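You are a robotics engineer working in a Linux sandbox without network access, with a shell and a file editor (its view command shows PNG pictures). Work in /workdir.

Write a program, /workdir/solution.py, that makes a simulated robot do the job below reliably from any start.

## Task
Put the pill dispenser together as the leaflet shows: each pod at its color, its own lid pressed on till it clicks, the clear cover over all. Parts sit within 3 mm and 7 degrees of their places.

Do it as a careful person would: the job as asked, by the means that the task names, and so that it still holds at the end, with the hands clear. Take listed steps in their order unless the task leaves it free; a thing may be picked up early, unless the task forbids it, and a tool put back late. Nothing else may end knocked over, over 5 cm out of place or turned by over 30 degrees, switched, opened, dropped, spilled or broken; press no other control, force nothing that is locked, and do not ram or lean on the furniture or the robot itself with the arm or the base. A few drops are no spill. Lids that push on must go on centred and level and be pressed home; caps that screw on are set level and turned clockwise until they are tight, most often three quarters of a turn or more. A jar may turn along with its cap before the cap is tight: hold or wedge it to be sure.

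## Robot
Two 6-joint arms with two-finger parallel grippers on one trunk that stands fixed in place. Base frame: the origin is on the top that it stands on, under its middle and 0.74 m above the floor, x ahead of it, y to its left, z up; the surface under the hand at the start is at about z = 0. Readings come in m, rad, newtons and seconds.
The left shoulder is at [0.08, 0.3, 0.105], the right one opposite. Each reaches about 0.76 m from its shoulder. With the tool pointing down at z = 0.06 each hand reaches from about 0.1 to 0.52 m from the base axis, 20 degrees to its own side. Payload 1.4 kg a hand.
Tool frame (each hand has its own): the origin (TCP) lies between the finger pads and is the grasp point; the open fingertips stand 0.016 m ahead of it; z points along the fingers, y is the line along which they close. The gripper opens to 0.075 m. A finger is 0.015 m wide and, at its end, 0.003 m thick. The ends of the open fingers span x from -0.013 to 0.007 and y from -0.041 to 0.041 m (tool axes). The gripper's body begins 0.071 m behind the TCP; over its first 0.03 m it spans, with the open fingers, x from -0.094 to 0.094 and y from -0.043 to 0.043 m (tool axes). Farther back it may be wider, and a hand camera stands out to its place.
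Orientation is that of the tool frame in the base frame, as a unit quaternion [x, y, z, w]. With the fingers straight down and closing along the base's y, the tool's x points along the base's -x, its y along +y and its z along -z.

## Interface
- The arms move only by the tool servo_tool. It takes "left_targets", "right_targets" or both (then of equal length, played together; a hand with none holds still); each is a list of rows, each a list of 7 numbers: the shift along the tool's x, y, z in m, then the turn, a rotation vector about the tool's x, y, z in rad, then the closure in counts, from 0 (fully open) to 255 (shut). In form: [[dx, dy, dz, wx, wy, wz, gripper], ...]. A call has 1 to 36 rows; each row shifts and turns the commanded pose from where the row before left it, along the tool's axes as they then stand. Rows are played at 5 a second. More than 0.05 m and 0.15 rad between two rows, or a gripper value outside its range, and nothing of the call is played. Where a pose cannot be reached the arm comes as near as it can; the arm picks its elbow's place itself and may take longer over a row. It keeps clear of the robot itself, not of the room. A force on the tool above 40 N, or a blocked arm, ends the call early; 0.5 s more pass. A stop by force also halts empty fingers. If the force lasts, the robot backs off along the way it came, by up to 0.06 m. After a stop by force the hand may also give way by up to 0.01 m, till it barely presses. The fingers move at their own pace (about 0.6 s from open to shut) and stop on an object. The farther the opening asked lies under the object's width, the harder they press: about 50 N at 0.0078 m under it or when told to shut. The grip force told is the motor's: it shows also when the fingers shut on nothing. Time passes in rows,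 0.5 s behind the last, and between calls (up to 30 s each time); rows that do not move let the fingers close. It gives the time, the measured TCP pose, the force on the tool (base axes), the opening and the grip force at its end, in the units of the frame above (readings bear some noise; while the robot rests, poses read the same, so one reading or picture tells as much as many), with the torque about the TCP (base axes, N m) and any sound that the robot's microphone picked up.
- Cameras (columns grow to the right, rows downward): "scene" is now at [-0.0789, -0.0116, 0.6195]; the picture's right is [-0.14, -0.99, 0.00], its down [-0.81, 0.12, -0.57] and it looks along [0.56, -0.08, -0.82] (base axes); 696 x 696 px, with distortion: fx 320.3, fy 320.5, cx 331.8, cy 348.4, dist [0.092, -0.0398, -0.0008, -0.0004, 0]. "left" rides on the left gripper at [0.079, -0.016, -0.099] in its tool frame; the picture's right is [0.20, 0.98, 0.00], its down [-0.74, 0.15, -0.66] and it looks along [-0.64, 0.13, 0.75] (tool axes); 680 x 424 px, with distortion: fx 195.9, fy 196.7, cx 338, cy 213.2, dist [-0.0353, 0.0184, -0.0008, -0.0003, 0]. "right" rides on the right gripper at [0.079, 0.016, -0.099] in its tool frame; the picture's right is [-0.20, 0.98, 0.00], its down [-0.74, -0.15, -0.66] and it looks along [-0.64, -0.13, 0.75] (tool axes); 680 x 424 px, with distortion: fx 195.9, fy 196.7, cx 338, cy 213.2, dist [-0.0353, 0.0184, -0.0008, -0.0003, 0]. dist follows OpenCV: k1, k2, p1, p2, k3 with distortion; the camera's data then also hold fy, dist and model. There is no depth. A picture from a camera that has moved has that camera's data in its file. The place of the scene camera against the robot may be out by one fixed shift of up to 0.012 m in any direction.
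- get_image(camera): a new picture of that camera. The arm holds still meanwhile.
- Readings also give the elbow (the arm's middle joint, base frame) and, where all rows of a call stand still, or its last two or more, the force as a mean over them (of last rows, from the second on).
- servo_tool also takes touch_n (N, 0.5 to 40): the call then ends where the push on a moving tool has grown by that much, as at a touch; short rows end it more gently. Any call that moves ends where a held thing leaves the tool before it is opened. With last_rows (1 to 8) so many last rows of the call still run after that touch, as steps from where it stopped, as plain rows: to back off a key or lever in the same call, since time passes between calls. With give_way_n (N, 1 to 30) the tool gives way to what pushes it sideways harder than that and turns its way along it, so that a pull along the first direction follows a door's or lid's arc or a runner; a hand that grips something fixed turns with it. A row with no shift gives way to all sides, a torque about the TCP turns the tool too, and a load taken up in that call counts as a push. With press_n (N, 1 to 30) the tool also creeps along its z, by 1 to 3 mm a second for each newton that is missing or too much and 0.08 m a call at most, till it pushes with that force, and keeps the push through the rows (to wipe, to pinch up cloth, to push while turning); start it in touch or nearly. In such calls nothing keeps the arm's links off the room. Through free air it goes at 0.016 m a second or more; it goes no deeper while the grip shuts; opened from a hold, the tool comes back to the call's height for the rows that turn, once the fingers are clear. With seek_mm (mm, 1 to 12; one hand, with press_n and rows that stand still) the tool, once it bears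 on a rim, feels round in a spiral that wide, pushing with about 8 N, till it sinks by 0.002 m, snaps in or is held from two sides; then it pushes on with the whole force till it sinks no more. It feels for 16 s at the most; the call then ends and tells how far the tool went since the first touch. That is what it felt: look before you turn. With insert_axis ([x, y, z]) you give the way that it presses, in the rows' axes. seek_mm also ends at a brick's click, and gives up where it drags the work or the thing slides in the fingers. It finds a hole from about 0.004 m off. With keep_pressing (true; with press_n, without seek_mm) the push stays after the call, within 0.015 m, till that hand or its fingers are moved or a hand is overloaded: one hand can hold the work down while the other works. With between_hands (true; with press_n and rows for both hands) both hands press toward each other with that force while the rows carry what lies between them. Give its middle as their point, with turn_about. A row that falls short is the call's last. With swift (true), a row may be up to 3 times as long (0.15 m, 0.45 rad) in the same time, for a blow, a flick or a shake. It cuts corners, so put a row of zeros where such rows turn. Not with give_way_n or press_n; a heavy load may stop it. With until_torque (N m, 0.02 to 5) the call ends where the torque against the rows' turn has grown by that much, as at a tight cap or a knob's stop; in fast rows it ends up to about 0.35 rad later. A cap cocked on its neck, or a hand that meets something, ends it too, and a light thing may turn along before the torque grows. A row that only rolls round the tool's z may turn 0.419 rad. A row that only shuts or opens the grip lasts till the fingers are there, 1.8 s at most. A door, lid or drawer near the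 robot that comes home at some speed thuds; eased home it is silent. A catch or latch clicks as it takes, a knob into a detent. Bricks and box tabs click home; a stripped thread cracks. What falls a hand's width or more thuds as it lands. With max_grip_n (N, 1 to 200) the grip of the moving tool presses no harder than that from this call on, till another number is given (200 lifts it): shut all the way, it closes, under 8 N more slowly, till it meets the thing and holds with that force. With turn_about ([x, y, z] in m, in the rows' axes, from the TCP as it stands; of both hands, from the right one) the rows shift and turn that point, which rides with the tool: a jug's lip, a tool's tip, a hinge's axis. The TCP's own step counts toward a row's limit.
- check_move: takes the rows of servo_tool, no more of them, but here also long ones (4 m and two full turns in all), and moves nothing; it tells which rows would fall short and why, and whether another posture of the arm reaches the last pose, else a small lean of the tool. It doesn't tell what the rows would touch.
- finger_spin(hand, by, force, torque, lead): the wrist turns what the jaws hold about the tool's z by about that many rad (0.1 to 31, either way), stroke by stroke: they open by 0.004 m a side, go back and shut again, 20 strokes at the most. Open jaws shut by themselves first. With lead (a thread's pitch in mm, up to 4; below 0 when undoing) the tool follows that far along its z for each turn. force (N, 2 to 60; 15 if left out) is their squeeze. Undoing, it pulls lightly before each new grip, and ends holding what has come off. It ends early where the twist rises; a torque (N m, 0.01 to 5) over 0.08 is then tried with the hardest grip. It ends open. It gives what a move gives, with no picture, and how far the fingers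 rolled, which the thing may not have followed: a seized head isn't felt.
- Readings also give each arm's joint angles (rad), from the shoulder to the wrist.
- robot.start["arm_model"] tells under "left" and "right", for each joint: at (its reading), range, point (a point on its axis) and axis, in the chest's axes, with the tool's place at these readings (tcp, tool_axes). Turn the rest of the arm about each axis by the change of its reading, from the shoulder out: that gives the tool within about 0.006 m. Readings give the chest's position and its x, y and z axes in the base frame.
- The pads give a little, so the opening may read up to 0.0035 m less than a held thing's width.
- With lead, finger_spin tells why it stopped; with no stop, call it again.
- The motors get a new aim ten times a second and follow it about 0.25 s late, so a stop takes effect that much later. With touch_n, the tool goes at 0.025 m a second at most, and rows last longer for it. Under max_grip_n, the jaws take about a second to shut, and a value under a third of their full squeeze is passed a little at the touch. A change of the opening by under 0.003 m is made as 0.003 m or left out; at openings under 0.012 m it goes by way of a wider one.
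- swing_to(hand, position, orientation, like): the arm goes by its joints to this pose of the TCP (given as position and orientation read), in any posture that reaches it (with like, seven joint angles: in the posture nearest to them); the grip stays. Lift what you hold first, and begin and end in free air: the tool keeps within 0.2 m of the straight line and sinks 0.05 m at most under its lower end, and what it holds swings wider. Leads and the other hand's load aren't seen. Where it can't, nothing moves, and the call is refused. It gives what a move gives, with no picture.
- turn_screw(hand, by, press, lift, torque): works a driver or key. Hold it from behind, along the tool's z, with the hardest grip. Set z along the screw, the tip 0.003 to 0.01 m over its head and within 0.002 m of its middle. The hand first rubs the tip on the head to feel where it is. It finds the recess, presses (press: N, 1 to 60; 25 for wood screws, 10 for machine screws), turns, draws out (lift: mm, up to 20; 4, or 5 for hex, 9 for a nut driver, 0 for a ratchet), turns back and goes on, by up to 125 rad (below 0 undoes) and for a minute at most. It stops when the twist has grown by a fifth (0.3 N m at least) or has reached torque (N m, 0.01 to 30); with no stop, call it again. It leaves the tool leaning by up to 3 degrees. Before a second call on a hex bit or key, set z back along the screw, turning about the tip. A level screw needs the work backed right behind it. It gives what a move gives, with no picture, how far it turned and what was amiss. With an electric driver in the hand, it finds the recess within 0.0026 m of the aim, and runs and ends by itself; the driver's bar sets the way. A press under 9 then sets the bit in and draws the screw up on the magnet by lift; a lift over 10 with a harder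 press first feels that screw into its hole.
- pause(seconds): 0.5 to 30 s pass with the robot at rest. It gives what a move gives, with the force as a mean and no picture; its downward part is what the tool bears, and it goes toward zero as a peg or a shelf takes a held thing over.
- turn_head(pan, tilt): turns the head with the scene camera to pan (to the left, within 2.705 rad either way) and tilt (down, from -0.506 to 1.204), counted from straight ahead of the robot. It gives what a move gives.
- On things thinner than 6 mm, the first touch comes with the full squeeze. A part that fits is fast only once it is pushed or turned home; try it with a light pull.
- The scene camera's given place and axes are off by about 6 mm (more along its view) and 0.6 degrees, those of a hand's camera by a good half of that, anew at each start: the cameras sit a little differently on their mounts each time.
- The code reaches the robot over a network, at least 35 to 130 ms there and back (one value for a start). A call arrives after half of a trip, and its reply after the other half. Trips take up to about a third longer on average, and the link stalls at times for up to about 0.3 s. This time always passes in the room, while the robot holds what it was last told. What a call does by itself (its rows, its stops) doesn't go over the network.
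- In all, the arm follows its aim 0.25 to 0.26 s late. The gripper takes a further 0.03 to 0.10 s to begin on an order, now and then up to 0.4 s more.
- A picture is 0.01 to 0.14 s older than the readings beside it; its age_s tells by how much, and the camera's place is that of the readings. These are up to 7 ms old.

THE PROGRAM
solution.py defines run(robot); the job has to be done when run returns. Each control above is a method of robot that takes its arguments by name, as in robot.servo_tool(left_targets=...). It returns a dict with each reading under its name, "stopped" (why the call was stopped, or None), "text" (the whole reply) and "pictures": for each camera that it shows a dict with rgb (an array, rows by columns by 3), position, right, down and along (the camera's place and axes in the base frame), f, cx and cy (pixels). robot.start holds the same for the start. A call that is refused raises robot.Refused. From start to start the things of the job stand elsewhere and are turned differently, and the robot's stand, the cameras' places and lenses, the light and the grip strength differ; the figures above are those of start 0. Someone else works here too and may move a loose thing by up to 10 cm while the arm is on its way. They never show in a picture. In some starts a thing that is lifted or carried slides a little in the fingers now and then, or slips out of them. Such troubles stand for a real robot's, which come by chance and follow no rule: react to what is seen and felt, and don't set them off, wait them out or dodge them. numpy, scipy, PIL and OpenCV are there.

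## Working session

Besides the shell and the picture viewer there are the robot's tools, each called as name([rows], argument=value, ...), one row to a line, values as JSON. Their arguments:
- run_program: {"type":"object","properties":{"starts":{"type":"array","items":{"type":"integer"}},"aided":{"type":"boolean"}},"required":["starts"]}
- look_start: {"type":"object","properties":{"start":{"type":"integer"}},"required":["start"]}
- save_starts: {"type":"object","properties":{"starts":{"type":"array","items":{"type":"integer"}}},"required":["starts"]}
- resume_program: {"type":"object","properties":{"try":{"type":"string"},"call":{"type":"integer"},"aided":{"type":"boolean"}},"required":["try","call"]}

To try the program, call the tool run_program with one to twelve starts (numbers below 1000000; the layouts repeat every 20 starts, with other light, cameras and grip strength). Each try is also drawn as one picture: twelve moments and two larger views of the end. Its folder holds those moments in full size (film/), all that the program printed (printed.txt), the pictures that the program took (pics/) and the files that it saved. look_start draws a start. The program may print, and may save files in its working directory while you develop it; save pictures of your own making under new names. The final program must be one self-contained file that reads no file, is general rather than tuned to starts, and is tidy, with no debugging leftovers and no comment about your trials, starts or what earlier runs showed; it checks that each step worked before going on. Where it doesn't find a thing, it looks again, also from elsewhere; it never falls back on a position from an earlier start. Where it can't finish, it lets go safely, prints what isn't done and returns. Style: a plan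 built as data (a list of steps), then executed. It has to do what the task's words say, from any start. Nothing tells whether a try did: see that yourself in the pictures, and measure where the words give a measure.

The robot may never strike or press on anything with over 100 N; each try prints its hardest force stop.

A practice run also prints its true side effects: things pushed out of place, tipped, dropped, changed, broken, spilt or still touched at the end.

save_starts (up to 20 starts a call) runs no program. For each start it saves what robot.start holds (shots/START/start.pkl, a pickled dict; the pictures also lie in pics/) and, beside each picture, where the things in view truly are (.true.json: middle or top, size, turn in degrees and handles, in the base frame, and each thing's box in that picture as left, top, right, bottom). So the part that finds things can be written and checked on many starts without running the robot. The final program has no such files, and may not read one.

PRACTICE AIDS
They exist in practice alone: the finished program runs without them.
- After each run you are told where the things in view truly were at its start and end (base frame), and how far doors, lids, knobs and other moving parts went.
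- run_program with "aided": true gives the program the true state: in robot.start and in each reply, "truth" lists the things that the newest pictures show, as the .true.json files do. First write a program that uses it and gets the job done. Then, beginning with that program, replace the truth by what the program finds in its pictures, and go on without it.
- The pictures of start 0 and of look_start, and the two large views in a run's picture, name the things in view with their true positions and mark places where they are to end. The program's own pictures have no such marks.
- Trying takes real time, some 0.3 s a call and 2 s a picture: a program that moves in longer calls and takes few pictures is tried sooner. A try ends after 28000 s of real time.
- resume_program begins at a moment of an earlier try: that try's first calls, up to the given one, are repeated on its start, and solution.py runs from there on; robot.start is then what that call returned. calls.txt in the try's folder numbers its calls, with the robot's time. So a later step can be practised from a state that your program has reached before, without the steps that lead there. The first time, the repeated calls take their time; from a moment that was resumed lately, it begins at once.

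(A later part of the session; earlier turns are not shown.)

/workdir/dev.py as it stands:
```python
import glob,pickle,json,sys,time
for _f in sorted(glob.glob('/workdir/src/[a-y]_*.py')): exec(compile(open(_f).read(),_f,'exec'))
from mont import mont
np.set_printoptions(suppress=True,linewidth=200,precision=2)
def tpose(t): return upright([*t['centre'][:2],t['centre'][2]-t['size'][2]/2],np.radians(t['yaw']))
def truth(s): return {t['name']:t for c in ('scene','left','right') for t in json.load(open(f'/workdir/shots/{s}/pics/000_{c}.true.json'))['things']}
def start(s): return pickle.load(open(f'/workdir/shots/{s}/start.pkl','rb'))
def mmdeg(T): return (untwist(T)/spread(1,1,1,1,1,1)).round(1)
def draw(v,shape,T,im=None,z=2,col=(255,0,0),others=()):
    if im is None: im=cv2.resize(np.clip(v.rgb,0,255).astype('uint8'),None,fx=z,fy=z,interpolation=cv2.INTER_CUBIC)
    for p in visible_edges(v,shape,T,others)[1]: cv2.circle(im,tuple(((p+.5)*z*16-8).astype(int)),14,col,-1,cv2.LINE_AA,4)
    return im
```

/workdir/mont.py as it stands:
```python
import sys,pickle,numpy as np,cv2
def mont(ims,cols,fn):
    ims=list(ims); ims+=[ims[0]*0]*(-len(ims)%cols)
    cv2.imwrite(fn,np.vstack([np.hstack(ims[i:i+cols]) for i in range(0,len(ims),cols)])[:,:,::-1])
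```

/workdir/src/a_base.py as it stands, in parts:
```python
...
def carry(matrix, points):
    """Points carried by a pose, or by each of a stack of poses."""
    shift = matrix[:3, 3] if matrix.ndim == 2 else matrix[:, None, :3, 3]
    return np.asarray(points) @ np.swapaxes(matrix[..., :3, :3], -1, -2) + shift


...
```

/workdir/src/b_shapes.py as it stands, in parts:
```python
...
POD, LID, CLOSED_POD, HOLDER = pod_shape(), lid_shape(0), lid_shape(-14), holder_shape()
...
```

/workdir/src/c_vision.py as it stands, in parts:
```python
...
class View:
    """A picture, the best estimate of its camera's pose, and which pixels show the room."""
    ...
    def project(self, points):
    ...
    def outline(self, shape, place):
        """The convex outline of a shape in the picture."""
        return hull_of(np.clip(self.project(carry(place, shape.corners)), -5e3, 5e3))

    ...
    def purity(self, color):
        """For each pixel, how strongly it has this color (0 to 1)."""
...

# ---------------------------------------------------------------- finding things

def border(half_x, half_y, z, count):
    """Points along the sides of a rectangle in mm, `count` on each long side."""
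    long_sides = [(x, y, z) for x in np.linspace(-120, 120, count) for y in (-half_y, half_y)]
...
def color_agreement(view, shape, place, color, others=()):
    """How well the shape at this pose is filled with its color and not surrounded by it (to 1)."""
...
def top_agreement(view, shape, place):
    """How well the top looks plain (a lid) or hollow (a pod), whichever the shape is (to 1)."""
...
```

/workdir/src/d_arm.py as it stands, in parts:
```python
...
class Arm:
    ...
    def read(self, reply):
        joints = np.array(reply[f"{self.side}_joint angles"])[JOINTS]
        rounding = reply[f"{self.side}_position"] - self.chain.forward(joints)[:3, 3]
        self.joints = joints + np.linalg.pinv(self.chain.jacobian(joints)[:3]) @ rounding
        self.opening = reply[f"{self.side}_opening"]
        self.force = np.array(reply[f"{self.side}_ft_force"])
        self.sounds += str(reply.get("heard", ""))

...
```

run_program(starts=[0,6], aided=true)

```text
start 0: the program ran to its end; ended at 223 s after 170 calls; force stops 0; side effects: pod sun lid is still touched; picture: runs/007_start0/film.png
truly, at the start (base frame, m): red pill pod middle [0.357, 0.209, 0.02], turned -82.0 degrees; orange pill pod middle [0.133, 0.107, 0.014], turned 87.0 degrees; yellow pill pod middle [0.447, 0.215, 0.02], turned -83.0 degrees; green pill pod middle [0.308, 0.271, 0.02], turned -88.0 degrees; teal pill pod middle [0.419, 0.154, 0.02], turned -167.0 degrees; blue pill pod middle [0.208, 0.225, 0.02], turned -63.0 degrees; purple pill pod middle [0.362, 0.144, 0.02], turned -84.0 degrees; dispenser cover middle [0.46, -0.034, 0.026], turned -86.0 degrees; red pod lid middle [0.314, -0.298, 0.011], turned -122.0 degrees; orange pod lid middle [0.44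, -0.217, 0.011], turned 7.0 degrees; yellow pod lid middle [0.388, -0.225, 0.011], turned -92.0 degrees; green pod lid middle [0.46, -0.297, 0.011], turned -51.0 degrees; teal pod lid middle [0.237, -0.173, 0.011], turned 8.0 degrees; blue pod lid middle [0.393, -0.29, 0.011], turned -83.0 degrees; purple pod lid middle [0.38, -0.376, 0.011], turned 15.0 degrees; pill pod holder middle [0.335, -0.043, 0.016], turned -86.0 degrees
truly, at the end (base frame, m): red pill pod middle [0.333, 0.061, 0.032], turned -86.0 degrees; orange pill pod middle [0.133, 0.107, 0.014], turned 87.0 degrees; yellow pill pod middle [0.447, 0.215, 0.02], turned -83.0 degrees; green pill pod middle [0.308, 0.271, 0.02], turned -88.0 degrees; teal pill pod middle [0.42, 0.154, 0.02], turned -167.0 degrees; blue pill pod middle [0.208, 0.225, 0.02], turned -63.0 degrees; purple pill pod middle [0.365, -0.156, 0.04], turned -89.0 degrees; dispenser cover middle [0.46, -0.034, 0.026], turned -86.0 degrees; red pod lid middle [0.333, 0.061, 0.045], turned -86.0 degrees; orange pod lid middle [0.44, -0.217, 0.011], turned 7.0 degrees; yellow pod lid middle [0.388, -0.225, 0.011], turned -92.0 degrees; green pod lid middle [0.46, -0.297, 0.011], turned -51.0 degrees; teal pod lid middle [0.237, -0.174, 0.011], turned 8.0 degrees; blue pod lid middle [0.393, -0.29, 0.011], turned -83.0 degrees; purple pod lid middle [0.346, -0.151, 0.059], turned 93.0 degrees; pill pod holder middle [0.335, -0.044, 0.016], turned -86.0 degrees
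purple lid: it is no longer where it was
 job.fit_part(n)
                                                                      ~~~~~~~~~~~~^^^
  File "solution.py", line 1266, in fit_part
    self.insert(inv(bench.seat(part)) @ goal)
    ~~~~~~~~~~~^^^^^^^^^^^^^^^^^^^^^^^^^^^^^^
  File "solution.py", line 1365, in insert
    if norm(self.take_aim(aside)[:2]) < 1.2 * MM:
            ~~~~~~~~~~~~~^^^^^^^
  File "solution.py", line 1344, in take_aim
    view = hold.arm.look()
  File "solution.py", line 807, in look
    reply = self.robot.get_image(camera=self.side)
  File "solution.py", line 1469, in call
    if _N[0]>_LIMIT: raise SystemError('call limit')
                     ^^^^^^^^^^^^^^^^^^^^^^^^^^^^^^^
SystemError: call limit

start 6: the program ran to its end; ended at 208 s after 170 calls; force stops 0; side effects: pod mon lid is still touched; picture: runs/007_start6/film.png
truly, at the start (base frame, m): red pill pod middle [0.283, 0.227, 0.016], turned -80.0 degrees; orange pill pod middle [0.207, 0.159, 0.016], turned -140.0 degrees; yellow pill pod middle [0.366, 0.298, 0.016], turned 166.0 degrees; green pill pod middle [0.251, 0.308, 0.016], turned -83.0 degrees; teal pill pod middle [0.406, 0.201, 0.016], turned -75.0 degrees; blue pill pod middle [0.108, 0.17, 0.01], turned 127.0 degrees; purple pill pod middle [0.317, 0.187, 0.016], turned -79.0 degrees; dispenser cover middle [0.431, 0.018, 0.022], turned -81.0 degrees; red pod lid middle [0.299, -0.257, 0.007], turned -84.0 degrees; orange pod lid middle [0.466, -0.164, 0.007], turned -76.0 degrees; yellow pod lid middle [0.377, -0.178, 0.007], turned -87.0 degrees; green pod lid middle [0.454, -0.235, 0.007], turned -177.0 degrees; teal pod lid middle [0.204, -0.169, 0.005], turned -119.0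 degrees; blue pod lid middle [0.388, -0.242, 0.007], turned -78.0 degrees; purple pod lid middle [0.346, -0.349, 0.007], turned -156.0 degrees; coral towel middle [0.392, -0.531, 0.018], its own corners [[0.334, -0.426, 0.002], [0.313, -0.538, 0.002], [0.313, -0.659, 0.003], [0.368, -0.439, 0.038]], 29% lying open
truly, at the end (base frame, m): red pill pod middle [0.296, 0.101, 0.028], turned -81.0 degrees; orange pill pod middle [0.207, 0.159, 0.016], turned -140.0 degrees; yellow pill pod middle [0.366, 0.298, 0.016], turned 166.0 degrees; green pill pod middle [0.252, 0.308, 0.016], turned -83.0 degrees; teal pill pod middle [0.406, 0.201, 0.016], turned -75.0 degrees; blue pill pod middle [0.108, 0.17, 0.01], turned 127.0 degrees; purple pill pod middle [0.329, -0.104, 0.028], turned -81.0 degrees; dispenser cover middle [0.431, 0.018, 0.022], turned -81.0 degrees; red pod lid middle [0.295, 0.103, 0.056], turned -80.0 degrees; orange pod lid middle [0.466, -0.164, 0.007], turned -76.0 degrees; yellow pod lid middle [0.377, -0.178, 0.007], turned -87.0 degrees; teal pod lid middle [0.204, -0.169, 0.005], turned -119.0 degrees; blue pod lid middle [0.388, -0.242, 0.007], turned -78.0 degrees; purple pod lid middle [0.346, -0.349, 0.007], turned -156.0 degrees; pill pod holder middle [0.307, -0.002, 0.012], turned -81.0 degrees; pill pod board middle [0.347, 0.004, -0.001], turned -81.0 degrees
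~~^^^^^^^^^^^^^^^^^^^^^^^^^^^^^^
  File "solution.py", line 1364, in insert
    arm.steer(hold.tool_for(bench.seat(part) @ aside, rim + 3 * MM))
    ~~~~~~~~~^^^^^^^^^^^^^^^^^^^^^^^^^^^^^^^^^^^^^^^^^^^^^^^^^^^^^^^
  File "solution.py", line 772, in steer
    self.play([self.aim + self.solve_leaning(tool) - self.joints], speed)
    ~~~~~~~~~^^^^^^^^^^^^^^^^^^^^^^^^^^^^^^^^^^^^^^^^^^^^^^^^^^^^^^^^^^^^
  File "solution.py", line 760, in play
    reply = self.robot.servo_tool(**{f"{self.side}_targets": rows[first:first + 36]})
  File "solution.py", line 1469, in call
    if _N[0]>_LIMIT: raise SystemError('call limit')
                     ^^^^^^^^^^^^^^^^^^^^^^^^^^^^^^^
SystemError: call limit
```

```bash
cd /workdir; ls runs
```

```text
002_start1
003_start0
004_start0
005_start0
006_start11
007_start0
007_start6
```

```bash
cd /workdir; wc -l solution.py; grep -v "holder \(left\|right\)" runs/007_start0/notes.txt | cut -c1-200 | grep -v "^ " | head -150; tail -1 runs/007_start6/notes.txt
```

```text
1490 solution.py
#13 errors [-13.7 2.3 11.5 38.5 -37.4 -21.0 7.2 9.3 5.2 0.3 0.1 0.7] <324.4 -40.1 3.5 0.0 0.0 -85.5>
#22 errors [24.0 -24.4 -0.8 -49.5 -3.6 -10.7 31.6 1.7 4.1 -1.5 0.4 -0.3] <337.3 -49.8 4.5 0.0 0.0 -87.6>
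#24 cover from head 0.779 <460.0 -43.1 4.5 0.0 0.0 -87.4>
#24 plan red pod left 0 0.042 0.061 0.00242 direct
#25 check {'stopped': None, 'text': 'every row is in reach', 'every row is in reach': ''}
#27 sight red pod 0.901 <365.3 201.2 4.8 1.3 2.0 95.5>
#29 sight red pod 0.888 <365.2 200.4 5.3 0.5 1.5 96.0>
#30 at grasp <-0.1 0.5 0.3 -0.1 0.2 0.3> [0.6 -0.1 0.3]
#31 gripped 41.1 <0.0 -0.0 0.6 0.0 0.2 0.0>
#33 held 0.87 67 <-0.1 0.2 -0.7 0.0 -0.2 0.3> loose 0.87 <-0.3 0.1 -1.2 -0.0 -0.5 0.6>
#35 held 0.974 74 <-0.4 -0.1 -0.6 0.0 -0.1 0.2> loose 0.947 <-0.5 -0.2 -0.8 0.0 -0.1 0.3>
#35 miss <0.2 1.0 35.2 -0.3 -0.2 -0.5> T[332, 61, 67] -87.0 0
#38 held 0.961 73 <0.1 0.0 0.2 0.0 -0.0 0.1> loose 0.974 <0.2 0.0 0.3 0.0 -0.1 0.2>
#38 miss <0.5 0.5 9.5 0.2 -0.3 0.2> T[332, 62, 42] -86.0 0
#39 press 4 <-0.8 0.1 4.5 -0.0 0.0 0.2> -0.3 [-1.6 -0.1 1.0] 
#40 press -1 <0.0 0.2 -0.7 0.1 -0.1 0.3> 1.5 [0.5 -1.2 2.8] 
#41 press -6 <-0.2 0.6 -1.4 -0.0 0.0 0.2> 14.4 [3.7 -4.8 15.7] 
#45 seated? red pod 0.959 <-0.3 -0.4 -0.5 -0.8 1.0 -0.4> T[332, 62, 32] -86.0 0
#45 plan purple pod left 0 0.03 0.049 1 <169.7 2.8 5.1 0.0 0.0 4.7>
#46 check {'stopped': None, 'text': 'every row is in reach', 'every row is in reach': ''}
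#48 sight purple pod 0.879 <370.5 137.2 4.3 -0.8 0.6 94.5>
#50 sight purple pod 0.863 <369.8 136.4 4.1 0.6 -0.1 94.5>
#51 at grasp <1.8 -0.4 1.1 0.1 -0.1 0.4> [0.7 0.9 1.2]
#52 gripped 29 <-0.0 -0.8 1.3 0.1 -0.0 0.0>
#54 held 0.819 59 <-0.2 -0.6 0.8 0.2 -0.0 0.0> loose 0.814 <-0.2 -0.4 1.1 0.5 -0.0 0.0>
#57 lower 0 0.3
#58 lower -3 1.6
#59 lower -6 -0.1
#60 lower -9 7.4
#63 plan purple pod right 0 0.042 0.061 0.0461 direct
#65 check {'stopped': None, 'text': 'every row is in reach', 'every row is in reach': ''}
#67 sight purple pod 0.822 <168.9 5.9 -0.2 2.5 -0.1 5.1>
#69 sight purple pod 0.825 <167.9 5.6 -0.0 2.0 -0.0 5.0>
#70 at grasp <1.0 -0.6 0.3 -0.1 0.2 0.0> [0.1 1.6 0.7]
#71 gripped 41.1 <0.9 0.0 0.5 -0.0 -0.1 0.0>
#73 held 0.935 72 <-0.7 -0.2 -0.8 0.0 -0.3 -0.0> loose 0.948 <-0.3 -0.2 -1.0 0.1 -0.8 0.0>
#75 held 0.487 38 <-0.2 -0.2 -0.1 -0.0 0.2 -0.2> loose 0.625 <4.3 0.2 -5.6 0.0 -0.9 0.0>
#75 miss <4.4 0.2 30.0 1.2 -1.2 -0.6> T[347, -148, 68] -87.0 2
#78 held 0.568 46 <-0.3 -0.1 0.9 0.0 -0.4 -0.1> loose 0.667 <1.2 0.0 0.3 0.1 -2.3 -0.0>
#78 miss <-1.0 -0.1 11.6 0.3 -0.7 -0.2> T[348, -153, 50] -86.0 1
#79 press 4 <-0.1 -1.6 6.1 -0.3 -0.2 0.3> 1.5 [0.4 -1.3 1.7] 
#80 press -1 <0.1 -2.4 1.4 -0.4 -0.0 0.3> 1.7 [0.5 -0.7 1.9] 
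#81 press -6 <-1.2 -3.0 -0.2 -0.7 0.6 0.5> 10.1 [0.6 2.4 10.3] 
#85 seated? purple pod 0.899 <3.9 3.0 5.5 -2.0 1.1 2.1> T[351, -152, 40] -85.0 0
#85 plan red lid right 0.08 0.042 0.061 0.179 direct
#86 check {'stopped': None, 'text': 'every row is in reach', 'every row is in reach': ''}
#88 sight red lid 0.804 <305.6 -307.3 5.4 0.0 -0.8 56.0>
#90 sight red lid 0.695 <305.1 -307.9 5.8 0.5 -0.9 55.8>
#91 at grasp <1.0 -0.7 -0.2 0.0 0.3 0.1> [-0.3 0.8 2.6]
#92 gripped 41.3 <0.8 0.0 0.1 0.0 -0.1 0.0>
#94 held 0.859 55 <0.3 -0.0 -0.5 0.0 0.1 -0.1> loose 0.859 <0.1 0.1 -0.4 0.2 1.2 0.1>
#96 held 0.571 36 <3.2 0.5 -2.6 -0.1 0.2 0.2> loose 0.729 <0.2 -0.0 0.4 -0.3 8.3 0.2>
#96 miss <-1.4 3.6 15.4 1.0 9.2 0.8> T[330, 60, 58] -85.0 2
#99 held 0.733 44 <-0.7 0.3 0.5 -0.0 0.1 -0.1> loose 0.712 <-1.3 0.4 1.0 -0.1 0.5 -0.3>
#99 miss <1.1 -1.1 14.9 -0.3 -0.7 -0.2> T[334, 63, 58] -86.0 9
#101 held 0.638 37 <0.3 -0.1 0.0 -0.1 -0.0 0.1> loose 0.638 <0.5 -0.1 -0.2 -0.3 -0.2 0.1>
#101 miss <0.3 -0.2 9.5 0.1 -0.3 0.2> T[333, 61, 52] -86.0 8
#102 press 2 <-1.4 -0.4 3.5 0.1 -0.2 0.2> 5 [-4.4 -4.9 4.1] 
#103 press -3 <-1.4 -0.2 2.4 0.2 -0.1 0.1> 16.1 [1.5 2.0 15.2] 
#104 press -8 <-1.5 -0.1 1.0 -0.0 -0.4 0.1> 20.2 [1.4 0.7 19.3] 
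#105 press -13 <-1.2 -0.2 -0.8 -0.1 -0.7 0.0> 24.7 [-1.5 -0.8 23.8] 
#106 REPLY servo_tool None snap []
#106 press -18 <-1.5 0.6 -4.1 -0.1 -0.7 0.1> 27.4 [-1.4 -0.5 26.5] snap
#110 seated? red lid 0.982 <0.6 -0.4 0.9 -0.2 -0.2 0.4> T[333, 61, 45] -86.0 0
#110 plan purple lid right 0 0.042 0.061 0.0422 direct
#111 check {'stopped': None, 'text': 'every row is in reach', 'every row is in reach': ''}
#113 sight purple lid 0.35 <367.2 -389.0 3.6 3.1 -1.9 -167.4>
#113 TROUBLE purple lid it is no longer where it was
#115 plan purple lid right 0 0.042 0.061 0.0418 direct
#116 check {'stopped': None, 'text': 'every row is in reach', 'every row is in reach': ''}
#118 sight purple lid 0.487 <366.9 -388.4 3.7 2.0 -1.1 14.2>
#120 sight purple lid 0.488 <366.3 -389.3 4.3 1.4 -1.6 14.1>
#121 at grasp <-0.2 -1.5 -1.8 -0.0 -0.2 -0.1> [-0.1 -0.2 2.6]
#122 gripped 41.1 <-0.7 0.0 -1.7 0.0 0.2 -0.0>
#124 held 0.706 48 <-0.3 0.3 -0.3 0.0 -0.2 0.0> loose 0.899 <0.6 0.2 -1.2 -0.1 -4.2 -0.1>
#126 held 0.647 44 <1.9 0.1 -2.6 -0.0 0.2 0.0> loose 0.681 <-9.6 -0.7 12.1 0.2 -2.0 0.2>
#126 miss <3.1 2.2 17.8 0.7 -0.1 -0.9> T[346, -145, 65] 93.0 5
#129 held 0.618 42 <0.6 -0.0 -1.0 0.0 0.1 0.1> loose 0.706 <-2.5 -0.3 2.9 0.2 3.4 0.0>
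#129 miss <1.2 -0.6 11.1 -0.1 0.1 0.6> T[349, -148, 59] 94.0 5
#131 held 0.623 43 <0.0 -0.3 -0.3 0.0 0.1 -0.0> loose 0.696 <-2.8 -0.4 3.4 0.0 3.3 0.1>
#131 miss <0.2 -1.2 10.2 -1.4 0.1 0.3> T[349, -149, 59] 94.0 5
#133 held 0.647 44 <0.3 0.2 -0.4 -0.0 -0.0 0.1> loose 0.696 <-3.0 -0.2 4.0 -0.1 3.6 0.1>
#133 miss <-0.4 -2.1 10.0 -1.1 0.5 0.2> T[350, -150, 59] 94.0 5
#134 press 2 <-1.6 -1.2 7.1 -0.8 0.5 -0.0> 13.4 [-3.8 3.8 21.6] 
#135 held 0.632 43 <0.3 0.1 -0.4 -0.0 -0.0 0.1> loose 0.706 <-3.2 -0.2 4.2 -0.1 3.7 0.3>
#135 miss <-1.3 -2.7 9.1 -0.9 0.2 0.1> T[351, -151, 59] 93.0 5
#139 held 0.662 45 <0.1 -0.1 -0.3 -0.0 0.1 0.0> loose 0.618 <5.0 0.3 -6.6 -0.1 -5.4 0.1>
#139 miss <-3.5 2.1 9.6 0.6 0.3 0.1> T[346, -153, 59] 93.0 5
#141 held 0.647 44 <0.1 -0.1 -0.3 -0.0 0.1 0.1> loose 0.627 <-6.4 -0.4 8.8 0.1 6.8 -0.2>
#141 miss <-3.3 1.9 8.9 0.1 1.0 0.0> T[347, -153, 59] 93.0 6
#143 held 0.647 44 <-0.0 0.1 0.1 -0.0 0.0 0.1> loose 0.618 <4.5 0.4 -5.5 -0.1 -5.7 0.0>
#143 miss <-3.7 1.6 9.3 0.4 0.9 0.1> T[347, -153, 59] 93.0 6
#144 press 2 <-3.3 1.1 7.7 0.2 0.7 -0.0> 12.4 [-0.5 2.5 20.4] 
#145 held 0.667 46 <0.0 -0.1 -0.1 -0.0 0.0 0.0> loose 0.577 <4.4 0.2 -5.7 -0.0 -5.2 0.1>
#145 miss <-3.0 0.6 8.6 0.2 0.7 -0.1> T[348, -153, 59] 93.0 6
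#149 held 0.676 46 <-0.2 0.1 0.3 0.0 -0.0 -0.1> loose 0.654 <5.1 0.4 -6.5 0.2 -6.6 -0.3>
#149 miss <-1.3 2.7 10.1 0.0 0.7 -0.3> T[345, -152, 59] 93.0 5
#151 held 0.696 48 <-0.1 -0.1 0.2 -0.0 -0.0 0.1> loose 0.667 <5.8 0.3 -7.3 -0.2 -7.0 0.1>
#151 miss <-3.3 1.8 10.0 -0.2 -0.7 -0.0> T[346, -152, 59] 93.0 5
#153 held 0.691 47 <-0.0 0.1 0.1 -0.0 -0.0 0.1> loose 0.681 <3.9 0.4 -5.0 -0.1 -5.1 0.2>
#153 miss <-0.3 -1.6 10.0 -0.7 0.8 -0.3> T[350, -151, 59] 93.0 5
#154 press 2 <-2.1 -2.4 8.1 -0.8 0.8 -0.5> 15.7 [-2.0 3.2 19.9] 
#155 held 0.667 46 <-0.2 -0.0 0.2 -0.0 0.0 0.1> loose 0.642 <8.4 0.5 -10.5 -0.0 -11.4 -0.2>
#155 miss <-0.9 -2.1 10.1 -1.1 1.1 -0.1> T[350, -151, 59] 93.0 5
#159 held 0.667 46 <0.0 -0.2 -0.0 0.0 0.0 -0.0> loose 0.689 <5.5 0.2 -6.9 0.2 -6.9 -0.3>
#159 miss <-1.5 1.0 10.5 0.4 0.2 -0.1> T[348, -152, 59] 93.0 4
#161 held 0.638 44 <0.1 -0.0 -0.2 0.0 0.1 0.1> loose 0.618 <5.0 0.3 -6.4 0.1 -5.8 -0.3>
#161 miss <-1.4 0.6 10.3 0.2 0.4 0.1> T[348, -153, 59] 93.0 4
#163 held 0.696 48 <-0.0 0.0 -0.0 0.0 0.1 0.0> loose 0.653 <5.0 0.3 -6.5 0.1 -6.6 -0.4>
#163 miss <-1.7 0.2 9.8 -0.0 0.2 0.1> T[348, -153, 59] 93.0 4
#164 press 2 <-3.1 -0.4 7.1 -0.6 0.9 0.4> 8 [-2.3 2.2 23.8] 
#165 held 0.647 44 <0.0 0.2 0.0 0.0 0.1 -0.0> loose 0.632 <-1.1 0.1 1.5 0.1 1.2 -0.1>
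#165 miss <-2.6 -1.3 9.2 -1.1 0.7 0.3> T[350, -153, 59] 93.0 5
#169 held 0.691 47 <-0.1 0.1 0.3 0.0 -0.0 -0.1> loose 0.71 <0.3 0.2 -0.2 0.0 -0.8 0.0>
#169 miss <-3.0 1.0 10.0 0.4 0.3 -0.3> T[346, -152, 59] 93.0 4
#171 Traceback (most recent call last):
SystemError: call limit

#171 real 299 cpu 9.16 pics 57
#171 real 330 cpu 8.7 pics 60
```

```bash
cd /workdir; cat >> dev.py <<'E'

def note(*a): pass
class Log:
    def __init__(s,name):
        s.start,s.log,s.fits=pickle.load(open(glob.glob(f'/workdir/runs/{name}/log.pkl')[0],'rb'))
    def pic(s,n): return list(s.log[n-1][2]['pictures'].values())[0]
    def at(s,n,shape=None): return [f for f in s.fits if f['n']==n and shape in (None,f['shape'])]
    def view(s,f):
        v=View(s.pic(f['n']),f['cam'],f['wb']); v.clear=np.unpackbits(f['clear'])[:v.clear.size].reshape(v.clear.shape).astype('float32'); return v
def crop(v,shape,T,half=60,z=3,dots=True,others=()):
    im=draw(v,shape,T,z=z,col=(0,255,0),others=others) if dots else cv2.resize(np.clip(v.rgb,0,255).astype('uint8'),None,fx=z,fy=z,interpolation=cv2.INTER_CUBIC)
    c=v.project(carry(T,shape.middle[None]))[0]*z
    return cv2.getRectSubPix(im,(2*half*z,2*half*z),tuple(map(float,c.round()+.5)))
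E
cat > c4.py <<'E'
exec(open('dev.py').read())
ims=[]
for name,ns in (('007_start0',(73,75,78,96,113,124,126)),('007_start6',())):
    L=Log(name)
    for n in ns:
        f=[f for f in L.at(n) if f['shape']!='HOLDER'][0]; ims.append(crop(L.view(f),globals()[f['shape']],f['pose'],half=50))
mont(ims,4,'v/a.png')
E
python3 c4.py; grep -v "holder \(left\|right\)\|check\|sight\|at grasp" runs/007_start6/notes.txt | cut -c1-200 | grep -v "^ " | head -75
```

```text
#13 errors [2.6 -8.9 -12.6 -11.1 36.5 49.7 17.9 -3.5 3.3 -0.0 0.6 0.6] <316.2 -2.6 4.7 0.0 0.0 -80.2>
#22 errors [-26.3 -4.0 -4.0 15.5 -12.4 12.1 21.1 2.0 3.1 0.4 -0.2 0.8] <313.1 -0.4 1.8 0.0 0.0 -79.9>
#24 cover from head 0.86 <435.1 23.1 1.8 0.0 0.0 -79.5>
#24 plan red pod left 0 0.042 0.061 0.00124 direct
#31 gripped 41 <0.3 -0.0 1.4 0.0 -0.1 0.0>
#33 held 0.92 69 <-0.6 0.0 -0.0 0.0 -0.6 0.2> loose 0.96 <-0.5 0.1 -0.3 0.1 -1.2 0.4>
#35 held 0.959 71 <-0.3 -0.0 -0.5 0.0 -0.2 0.1> loose 0.973 <-0.4 -0.1 -0.9 -0.2 -0.5 0.2>
#35 miss <0.1 -2.5 37.5 -0.5 -0.3 -0.3> T[298, 102, 66] -81.0 0
#38 held 0.987 74 <0.7 0.2 0.8 -0.0 -0.2 -0.1> loose 1 <0.9 0.3 1.0 -0.0 -0.3 -0.2>
#38 miss <1.3 -0.4 11.3 0.3 -0.3 -0.1> T[296, 103, 39] -81.0 0
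#40 held 0.973 72 <-0.1 0.0 -0.0 -0.0 0.0 -0.1> loose 0.986 <-0.1 0.0 -0.1 -0.1 0.1 -0.1>
#40 miss <1.1 -0.2 9.8 0.0 -0.2 -0.1> T[295, 103, 37] -81.0 0
#41 press 4 <0.7 1.0 5.7 0.1 0.4 0.1> 8.3 [3.2 -3.0 8.7] 
#42 held 0.919 68 <-1.0 -0.1 -0.9 -0.0 0.4 0.0> loose 0.905 <-1.6 -0.1 -1.3 -0.2 1.0 0.2>
#42 miss <-0.4 0.7 5.6 0.2 0.8 0.0> T[295, 102, 34] -81.0 1
#46 held 1 74 <0.6 -0.1 0.4 0.0 -0.3 -0.1> loose 1 <0.8 0.0 0.5 0.1 -0.6 -0.2>
#46 miss <0.5 1.7 12.1 0.3 -0.2 0.0> T[294, 102, 40] -81.0 0
#48 held 0.986 73 <0.2 0.0 0.2 0.0 -0.1 0.0> loose 0.986 <0.4 0.1 0.3 0.0 -0.4 -0.2>
#48 miss <0.9 0.5 9.6 -0.0 -0.5 0.0> T[295, 102, 38] -81.0 0
#49 press 4 <-0.4 0.3 4.6 -0.3 -0.1 -0.1> 1.6 [1.6 -0.8 1.4] 
#50 press -1 <-0.2 -1.0 0.3 -0.4 0.0 0.2> 1.8 [0.0 0.9 1.6] 
#51 press -6 <0.2 -0.2 -0.8 -0.4 0.1 0.1> 13.2 [3.0 -3.1 13.0] 
#55 seated? red pod 0.95 <-0.7 -0.4 0.6 -0.3 0.9 -0.2> T[295, 102, 28] -81.0 0
#55 plan purple pod left 0.16 0.042 0.061 0.322 direct
#62 gripped 41 <-0.6 0.0 0.6 -0.0 -0.2 0.0>
#64 held 0.737 56 <-0.3 0.0 0.1 -0.1 0.2 -0.0> loose 0.776 <-0.4 -0.1 0.2 -0.3 0.5 0.2>
#66 held 0.882 67 <-0.4 -0.1 -0.5 -0.0 -0.2 0.0> loose 0.882 <-0.6 -0.2 -0.8 -0.3 -0.4 0.2>
#66 miss <-4.8 2.5 35.3 -0.9 1.1 -0.8> T[328, -109, 64] -81.0 1
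#69 held 0.816 62 <-0.1 0.1 -0.0 -0.1 -0.0 0.0> loose 0.829 <-0.0 0.0 0.0 -0.4 -0.0 0.3>
#69 miss <0.7 -1.2 9.2 0.2 -0.5 0.2> T[330, -103, 38] -81.0 1
#71 held 0.776 59 <0.2 0.0 0.2 -0.1 -0.1 -0.0> loose 0.829 <0.2 -0.0 0.0 -0.5 -0.4 0.2>
#71 miss <0.9 -1.1 10.4 -0.1 -0.3 0.2> T[330, -103, 39] -81.0 0
#73 held 0.803 61 <-0.3 -0.1 -0.3 0.0 -0.1 0.1> loose 0.803 <-0.2 -0.1 -0.3 -0.1 -0.3 0.1>
#73 miss <0.1 -1.0 11.2 -0.0 -0.1 0.3> T[330, -103, 40] -81.0 0
#74 press 4 <2.3 -0.4 6.4 0.1 -0.0 0.3> 2.5 [3.3 -7.1 3.8] 
#75 press -1 <2.3 -0.1 5.6 -0.1 0.1 0.3> 6.3 [3.1 -6.0 7.6] 
#76 held 0.803 61 <-0.2 -0.0 -0.1 -0.0 -0.0 0.1> loose 0.816 <-0.3 -0.2 -0.3 -0.3 -0.0 0.3>
#76 miss <2.0 0.4 7.4 -0.5 0.5 0.4> T[328, -101, 36] -81.0 0
#80 held 0.803 61 <-0.3 -0.2 -0.1 -0.0 0.3 0.1> loose 0.776 <-0.6 -0.4 -0.2 -0.1 0.7 0.3>
#80 miss <5.0 2.1 6.9 0.6 -1.3 0.4> T[326, -99, 36] -81.0 2
#82 held 0.816 62 <0.6 0.3 0.3 -0.0 -0.2 -0.0> loose 0.803 <0.6 0.2 0.2 -0.3 -0.4 0.1>
#82 miss <-1.6 -1.0 13.9 -0.0 0.1 0.0> T[331, -105, 43] -81.0 0
#84 held 0.75 57 <-0.6 -0.1 -0.3 -0.1 0.3 -0.1> loose 0.724 <-1.1 -0.1 -0.5 -0.4 0.7 0.1>
#84 miss <-0.3 -0.2 5.8 0.0 0.1 -0.1> T[329, -103, 35] -81.0 0
#85 press 4 <1.4 0.8 6.5 0.1 0.1 -0.1> -1.4 [0.7 1.0 -1.0] 
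#86 press -1 <1.7 0.4 5.6 -0.1 0.4 -0.1> 8.7 [4.3 -5.8 9.1] 
#87 held 0.803 61 <0.2 -0.0 0.1 0.0 -0.0 0.1> loose 0.803 <0.1 -0.1 0.1 -0.0 0.0 0.3>
#87 miss <2.0 0.6 7.3 -0.2 0.4 0.0> T[328, -101, 36] -81.0 0
#91 held 0.818 63 <0.2 -0.2 0.3 -0.0 0.1 0.1> loose 0.829 <0.0 -0.2 0.1 -0.3 0.1 0.4>
#91 miss <5.6 2.0 7.4 0.6 -1.3 0.1> T[327, -98, 36] -81.0 2
#93 held 0.829 63 <0.1 0.2 -0.1 -0.0 -0.1 0.0> loose 0.842 <0.2 0.2 -0.0 -0.3 -0.3 0.2>
#93 miss <0.1 0.2 9.1 0.1 -0.2 0.1> T[329, -104, 38] -81.0 0
#94 press 4 <-0.8 0.1 3.9 -0.0 -0.1 0.1> 3.4 [5.9 -8.1 1.7] 
#95 press -1 <-1.1 -0.3 0.1 -0.0 -0.1 0.1> 2.1 [1.7 -2.4 0.4] 
#96 press -6 <-0.8 0.1 -1.4 -0.1 0.2 0.1> 7.5 [4.3 -7.1 5.8] 
#97 press -11 <-0.5 -0.9 -2.6 -0.3 0.3 0.2> 7.3 [-4.1 6.2 5.6] 
#98 press -16 <-0.1 -0.6 -3.4 -0.3 0.3 0.2> 17.6 [3.2 -4.4 15.9] 
#102 seated? purple pod 1 <-0.4 -0.2 0.5 -0.3 0.3 -0.5> T[329, -104, 28] -81.0 0
#102 plan red lid right 0.16 0.042 0.061 0.321 direct
#110 gripped 41 <0.7 0.0 -0.4 0.0 0.0 0.0>
#112 held 0.766 49 <-0.1 0.2 -0.4 0.0 0.0 -0.1> loose 0.769 <0.2 0.2 -0.6 -0.0 -0.7 -0.1>
#114 held 0.603 38 <1.6 -0.2 -0.8 0.0 0.2 -0.1> loose 0.733 <-0.3 -0.2 0.8 0.2 7.1 0.1>
#114 miss <-0.8 4.6 18.2 0.5 7.4 0.9> T[291, 101, 57] -80.0 1
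#117 held 0.483 29 <0.3 0.0 0.1 -0.0 0.0 -0.0> loose 0.732 <2.0 0.1 -2.1 -0.1 -31.5 0.2>
#117 miss <1.4 0.3 5.8 -0.1 -31.6 -0.2> T[295, 101, 47] -81.0 7
#119 held 0.528 38 <0.1 0.7 -0.4 0.1 0.0 -0.6> loose 0.537 <5.5 1.1 -8.7 0.1 -14.4 -0.8>
#119 miss <13.6 -3.8 12.3 -11.8 -16.4 0.1> T[296, 115, 54] -83.0 14
#121 held 0.514 37 <-0.4 -0.1 0.7 0.0 -0.0 -0.1> loose 0.592 <-7.8 3.4 15.5 -0.1 14.7 -0.7>
#121 miss <7.7 -4.5 10.9 -12.1 -14.6 0.3> T[298, 111, 52] -83.0 15
#122 press 2 <6.4 -4.5 8.4 -11.7 -13.7 -0.2> 13.5 [-3.2 0.4 12.9] 
#123 held 0.521 37 <-0.1 -0.1 0.3 0.0 -0.0 -0.0> loose 0.577 <-6.7 -1.2 13.4 0.4 13.3 -0.2>
#123 miss <7.0 -4.5 10.7 -12.0 -14.0 -0.1> T[298, 110, 51] -84.0 16
#127 held 0.634 45 <-0.2 -0.5 0.2 0.0 0.1 -0.2> loose 0.62 <-0.5 -0.4 1.0 0.2 1.0 -0.3>
#127 miss <2.8 -3.7 12.0 -12.2 -13.9 -0.5> T[297, 106, 52] -84.0 16
#129 held 0.648 46 <-0.0 -0.0 0.0 0.0 0.1 -0.2> loose 0.634 <-0.4 0.1 0.9 0.2 1.0 -0.3>
```

View /workdir/v/a.png

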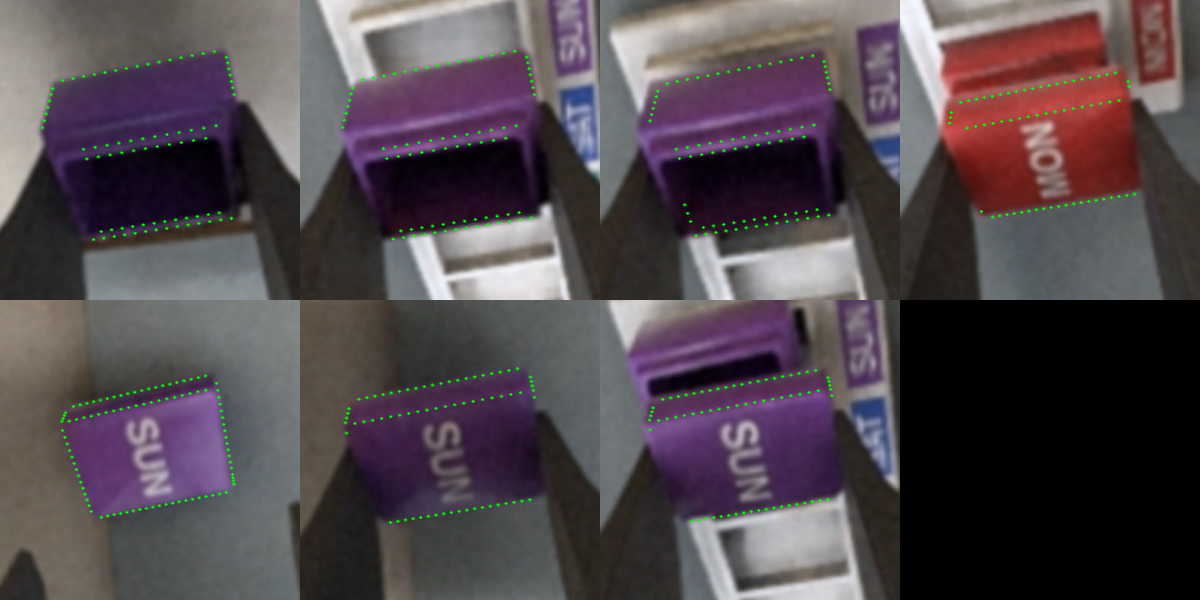

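```bash
cd /workdir; python3 - <<'E'
p='/workdir/src/c_vision.py'; s=open(p).read()
s=s.replace('''

# ---------------------------------------------------------------- finding things
''','''

def drift(before, after, shape, place):
    """How many pixels a held part has moved between two pictures, and how alike it looks (to 1)."""
    mask = np.zeros(before.gray.shape, np.float32)
    cv2.fillConvexPoly(mask, np.round(before.outline(shape, place)).astype(np.int32), 1)
    mask = cv2.erode(mask * before.clear, np.ones((7, 7)))
    first, second = (np.tanh(8 * np.log((view.gray + 8) / (cv2.GaussianBlur(view.gray, (0, 0), 1.8) + 8)))
                     for view in (before, after))
    x, y, width, height = cv2.boundingRect(mask.astype(np.uint8))
    reach, window = 14, np.s_[y:y + height, x:x + width]
    around = np.pad(second, reach)[y:y + height + 2 * reach, x:x + width + 2 * reach]
    likeness = cv2.matchTemplate(around, first[window], cv2.TM_CCOEFF_NORMED, mask=mask[window])
    fine = cv2.resize(np.nan_to_num(likeness), None, fx=5, fy=5, interpolation=cv2.INTER_CUBIC)
    _, best, _, spot = cv2.minMaxLoc(fine)
    return (np.array(spot) - 2) / 5 - reach, best


# ---------------------------------------------------------------- finding things
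''')
open(p,'w').write(s)
E
cat > c5.py <<'E'
exec(open('dev.py').read())
for name,groups in (('007_start0',((33,35,38),(73,75,78),(94,96,99,101),(124,126,129,135,145,169))),('007_start6',((33,35,38,42,48),(64,66,69,76,93),(112,114,117,119,123))),('006_start11',((33,35,41,49),(62,64,70,78),(92,94,100,106)))):
    L=Log(name)
    for g in groups:
        F=[[f for f in L.at(n) if f['shape']!='HOLDER'][0] for n in g]; f=F[0]
        print(name,f['color'],f['shape'],*['%s %.2f'%drift(L.view(f),L.view(h),globals()[f['shape']],f['pose']) for h in F[1:]])
L=Log('007_start0'); f=L.at(113)[0]; v=L.view(f); print(f['share'],color_agreement(v,LID,f['pose'],'purple'),top_agreement(v,LID,f['pose']))
c=v.project(carry(f['pose'],LID.middle[None]))[0].astype(int); print(v.purity('purple')[c[1]-8,c[0]-32:c[0]+32:3]); print(v.hue[c[1]-8,c[0]-32:c[0]+32:3].round())
E
python3 c5.py
```

```text
007_start0 red POD [ 0.2 -0.2] 0.84 [0.4 0. ] 0.86
007_start0 purple POD [-0.4  0. ] 0.67 [-0.2 -0.2] 0.65
007_start0 red LID [0. 0.] 0.74 [0. 0.] 0.72 [0. 0.] 0.74
007_start0 purple LID [0. 0.] 0.75 [0. 0.] 0.76 [0. 0.] 0.75 [0. 0.] 0.74 [0. 0.] 0.77
007_start6 red POD [1.2 0.2] 0.84 [0.2 0. ] 0.83 [0.2 0. ] 0.82 [0.2 0. ] 0.83
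007_start6 purple POD [0.4 0.2] 0.78 [0.2 0.2] 0.77 [0.6 0.4] 0.76 [0.4 0.2] 0.77
007_start6 red LID [0. 0.] 0.84 [0. 0.] 0.89 [0. 0.] 0.77 [0. 0.] 0.78
006_start11 red POD [0.4 0.4] 0.81 [0.4 0.4] 0.76 [0.6 0.6] 0.72
006_start11 yellow POD [0.4 0.4] 0.80 [0.4 0.4] 0.83 [0.4 0.6] 0.77
006_start11 yellow LID [0. 0.] 0.87 [0. 0.] 0.87 [0. 0.] 0.86
0.9263157894736842 0.7919431279620853 0.45783488528426464
[0.   0.   0.35 0.43 0.43 0.44 0.46 0.48 0.36 0.15 0.07 0.04 0.35 0.46 0.46 0.43 0.4  0.37 0.37 0.29 0.   0.  ]
[ 27. 331. 301. 292. 286. 285. 281. 282. 285. 295. 302. 313. 287. 283. 279. 276. 275. 273. 273. 269. 206. 183.]
```

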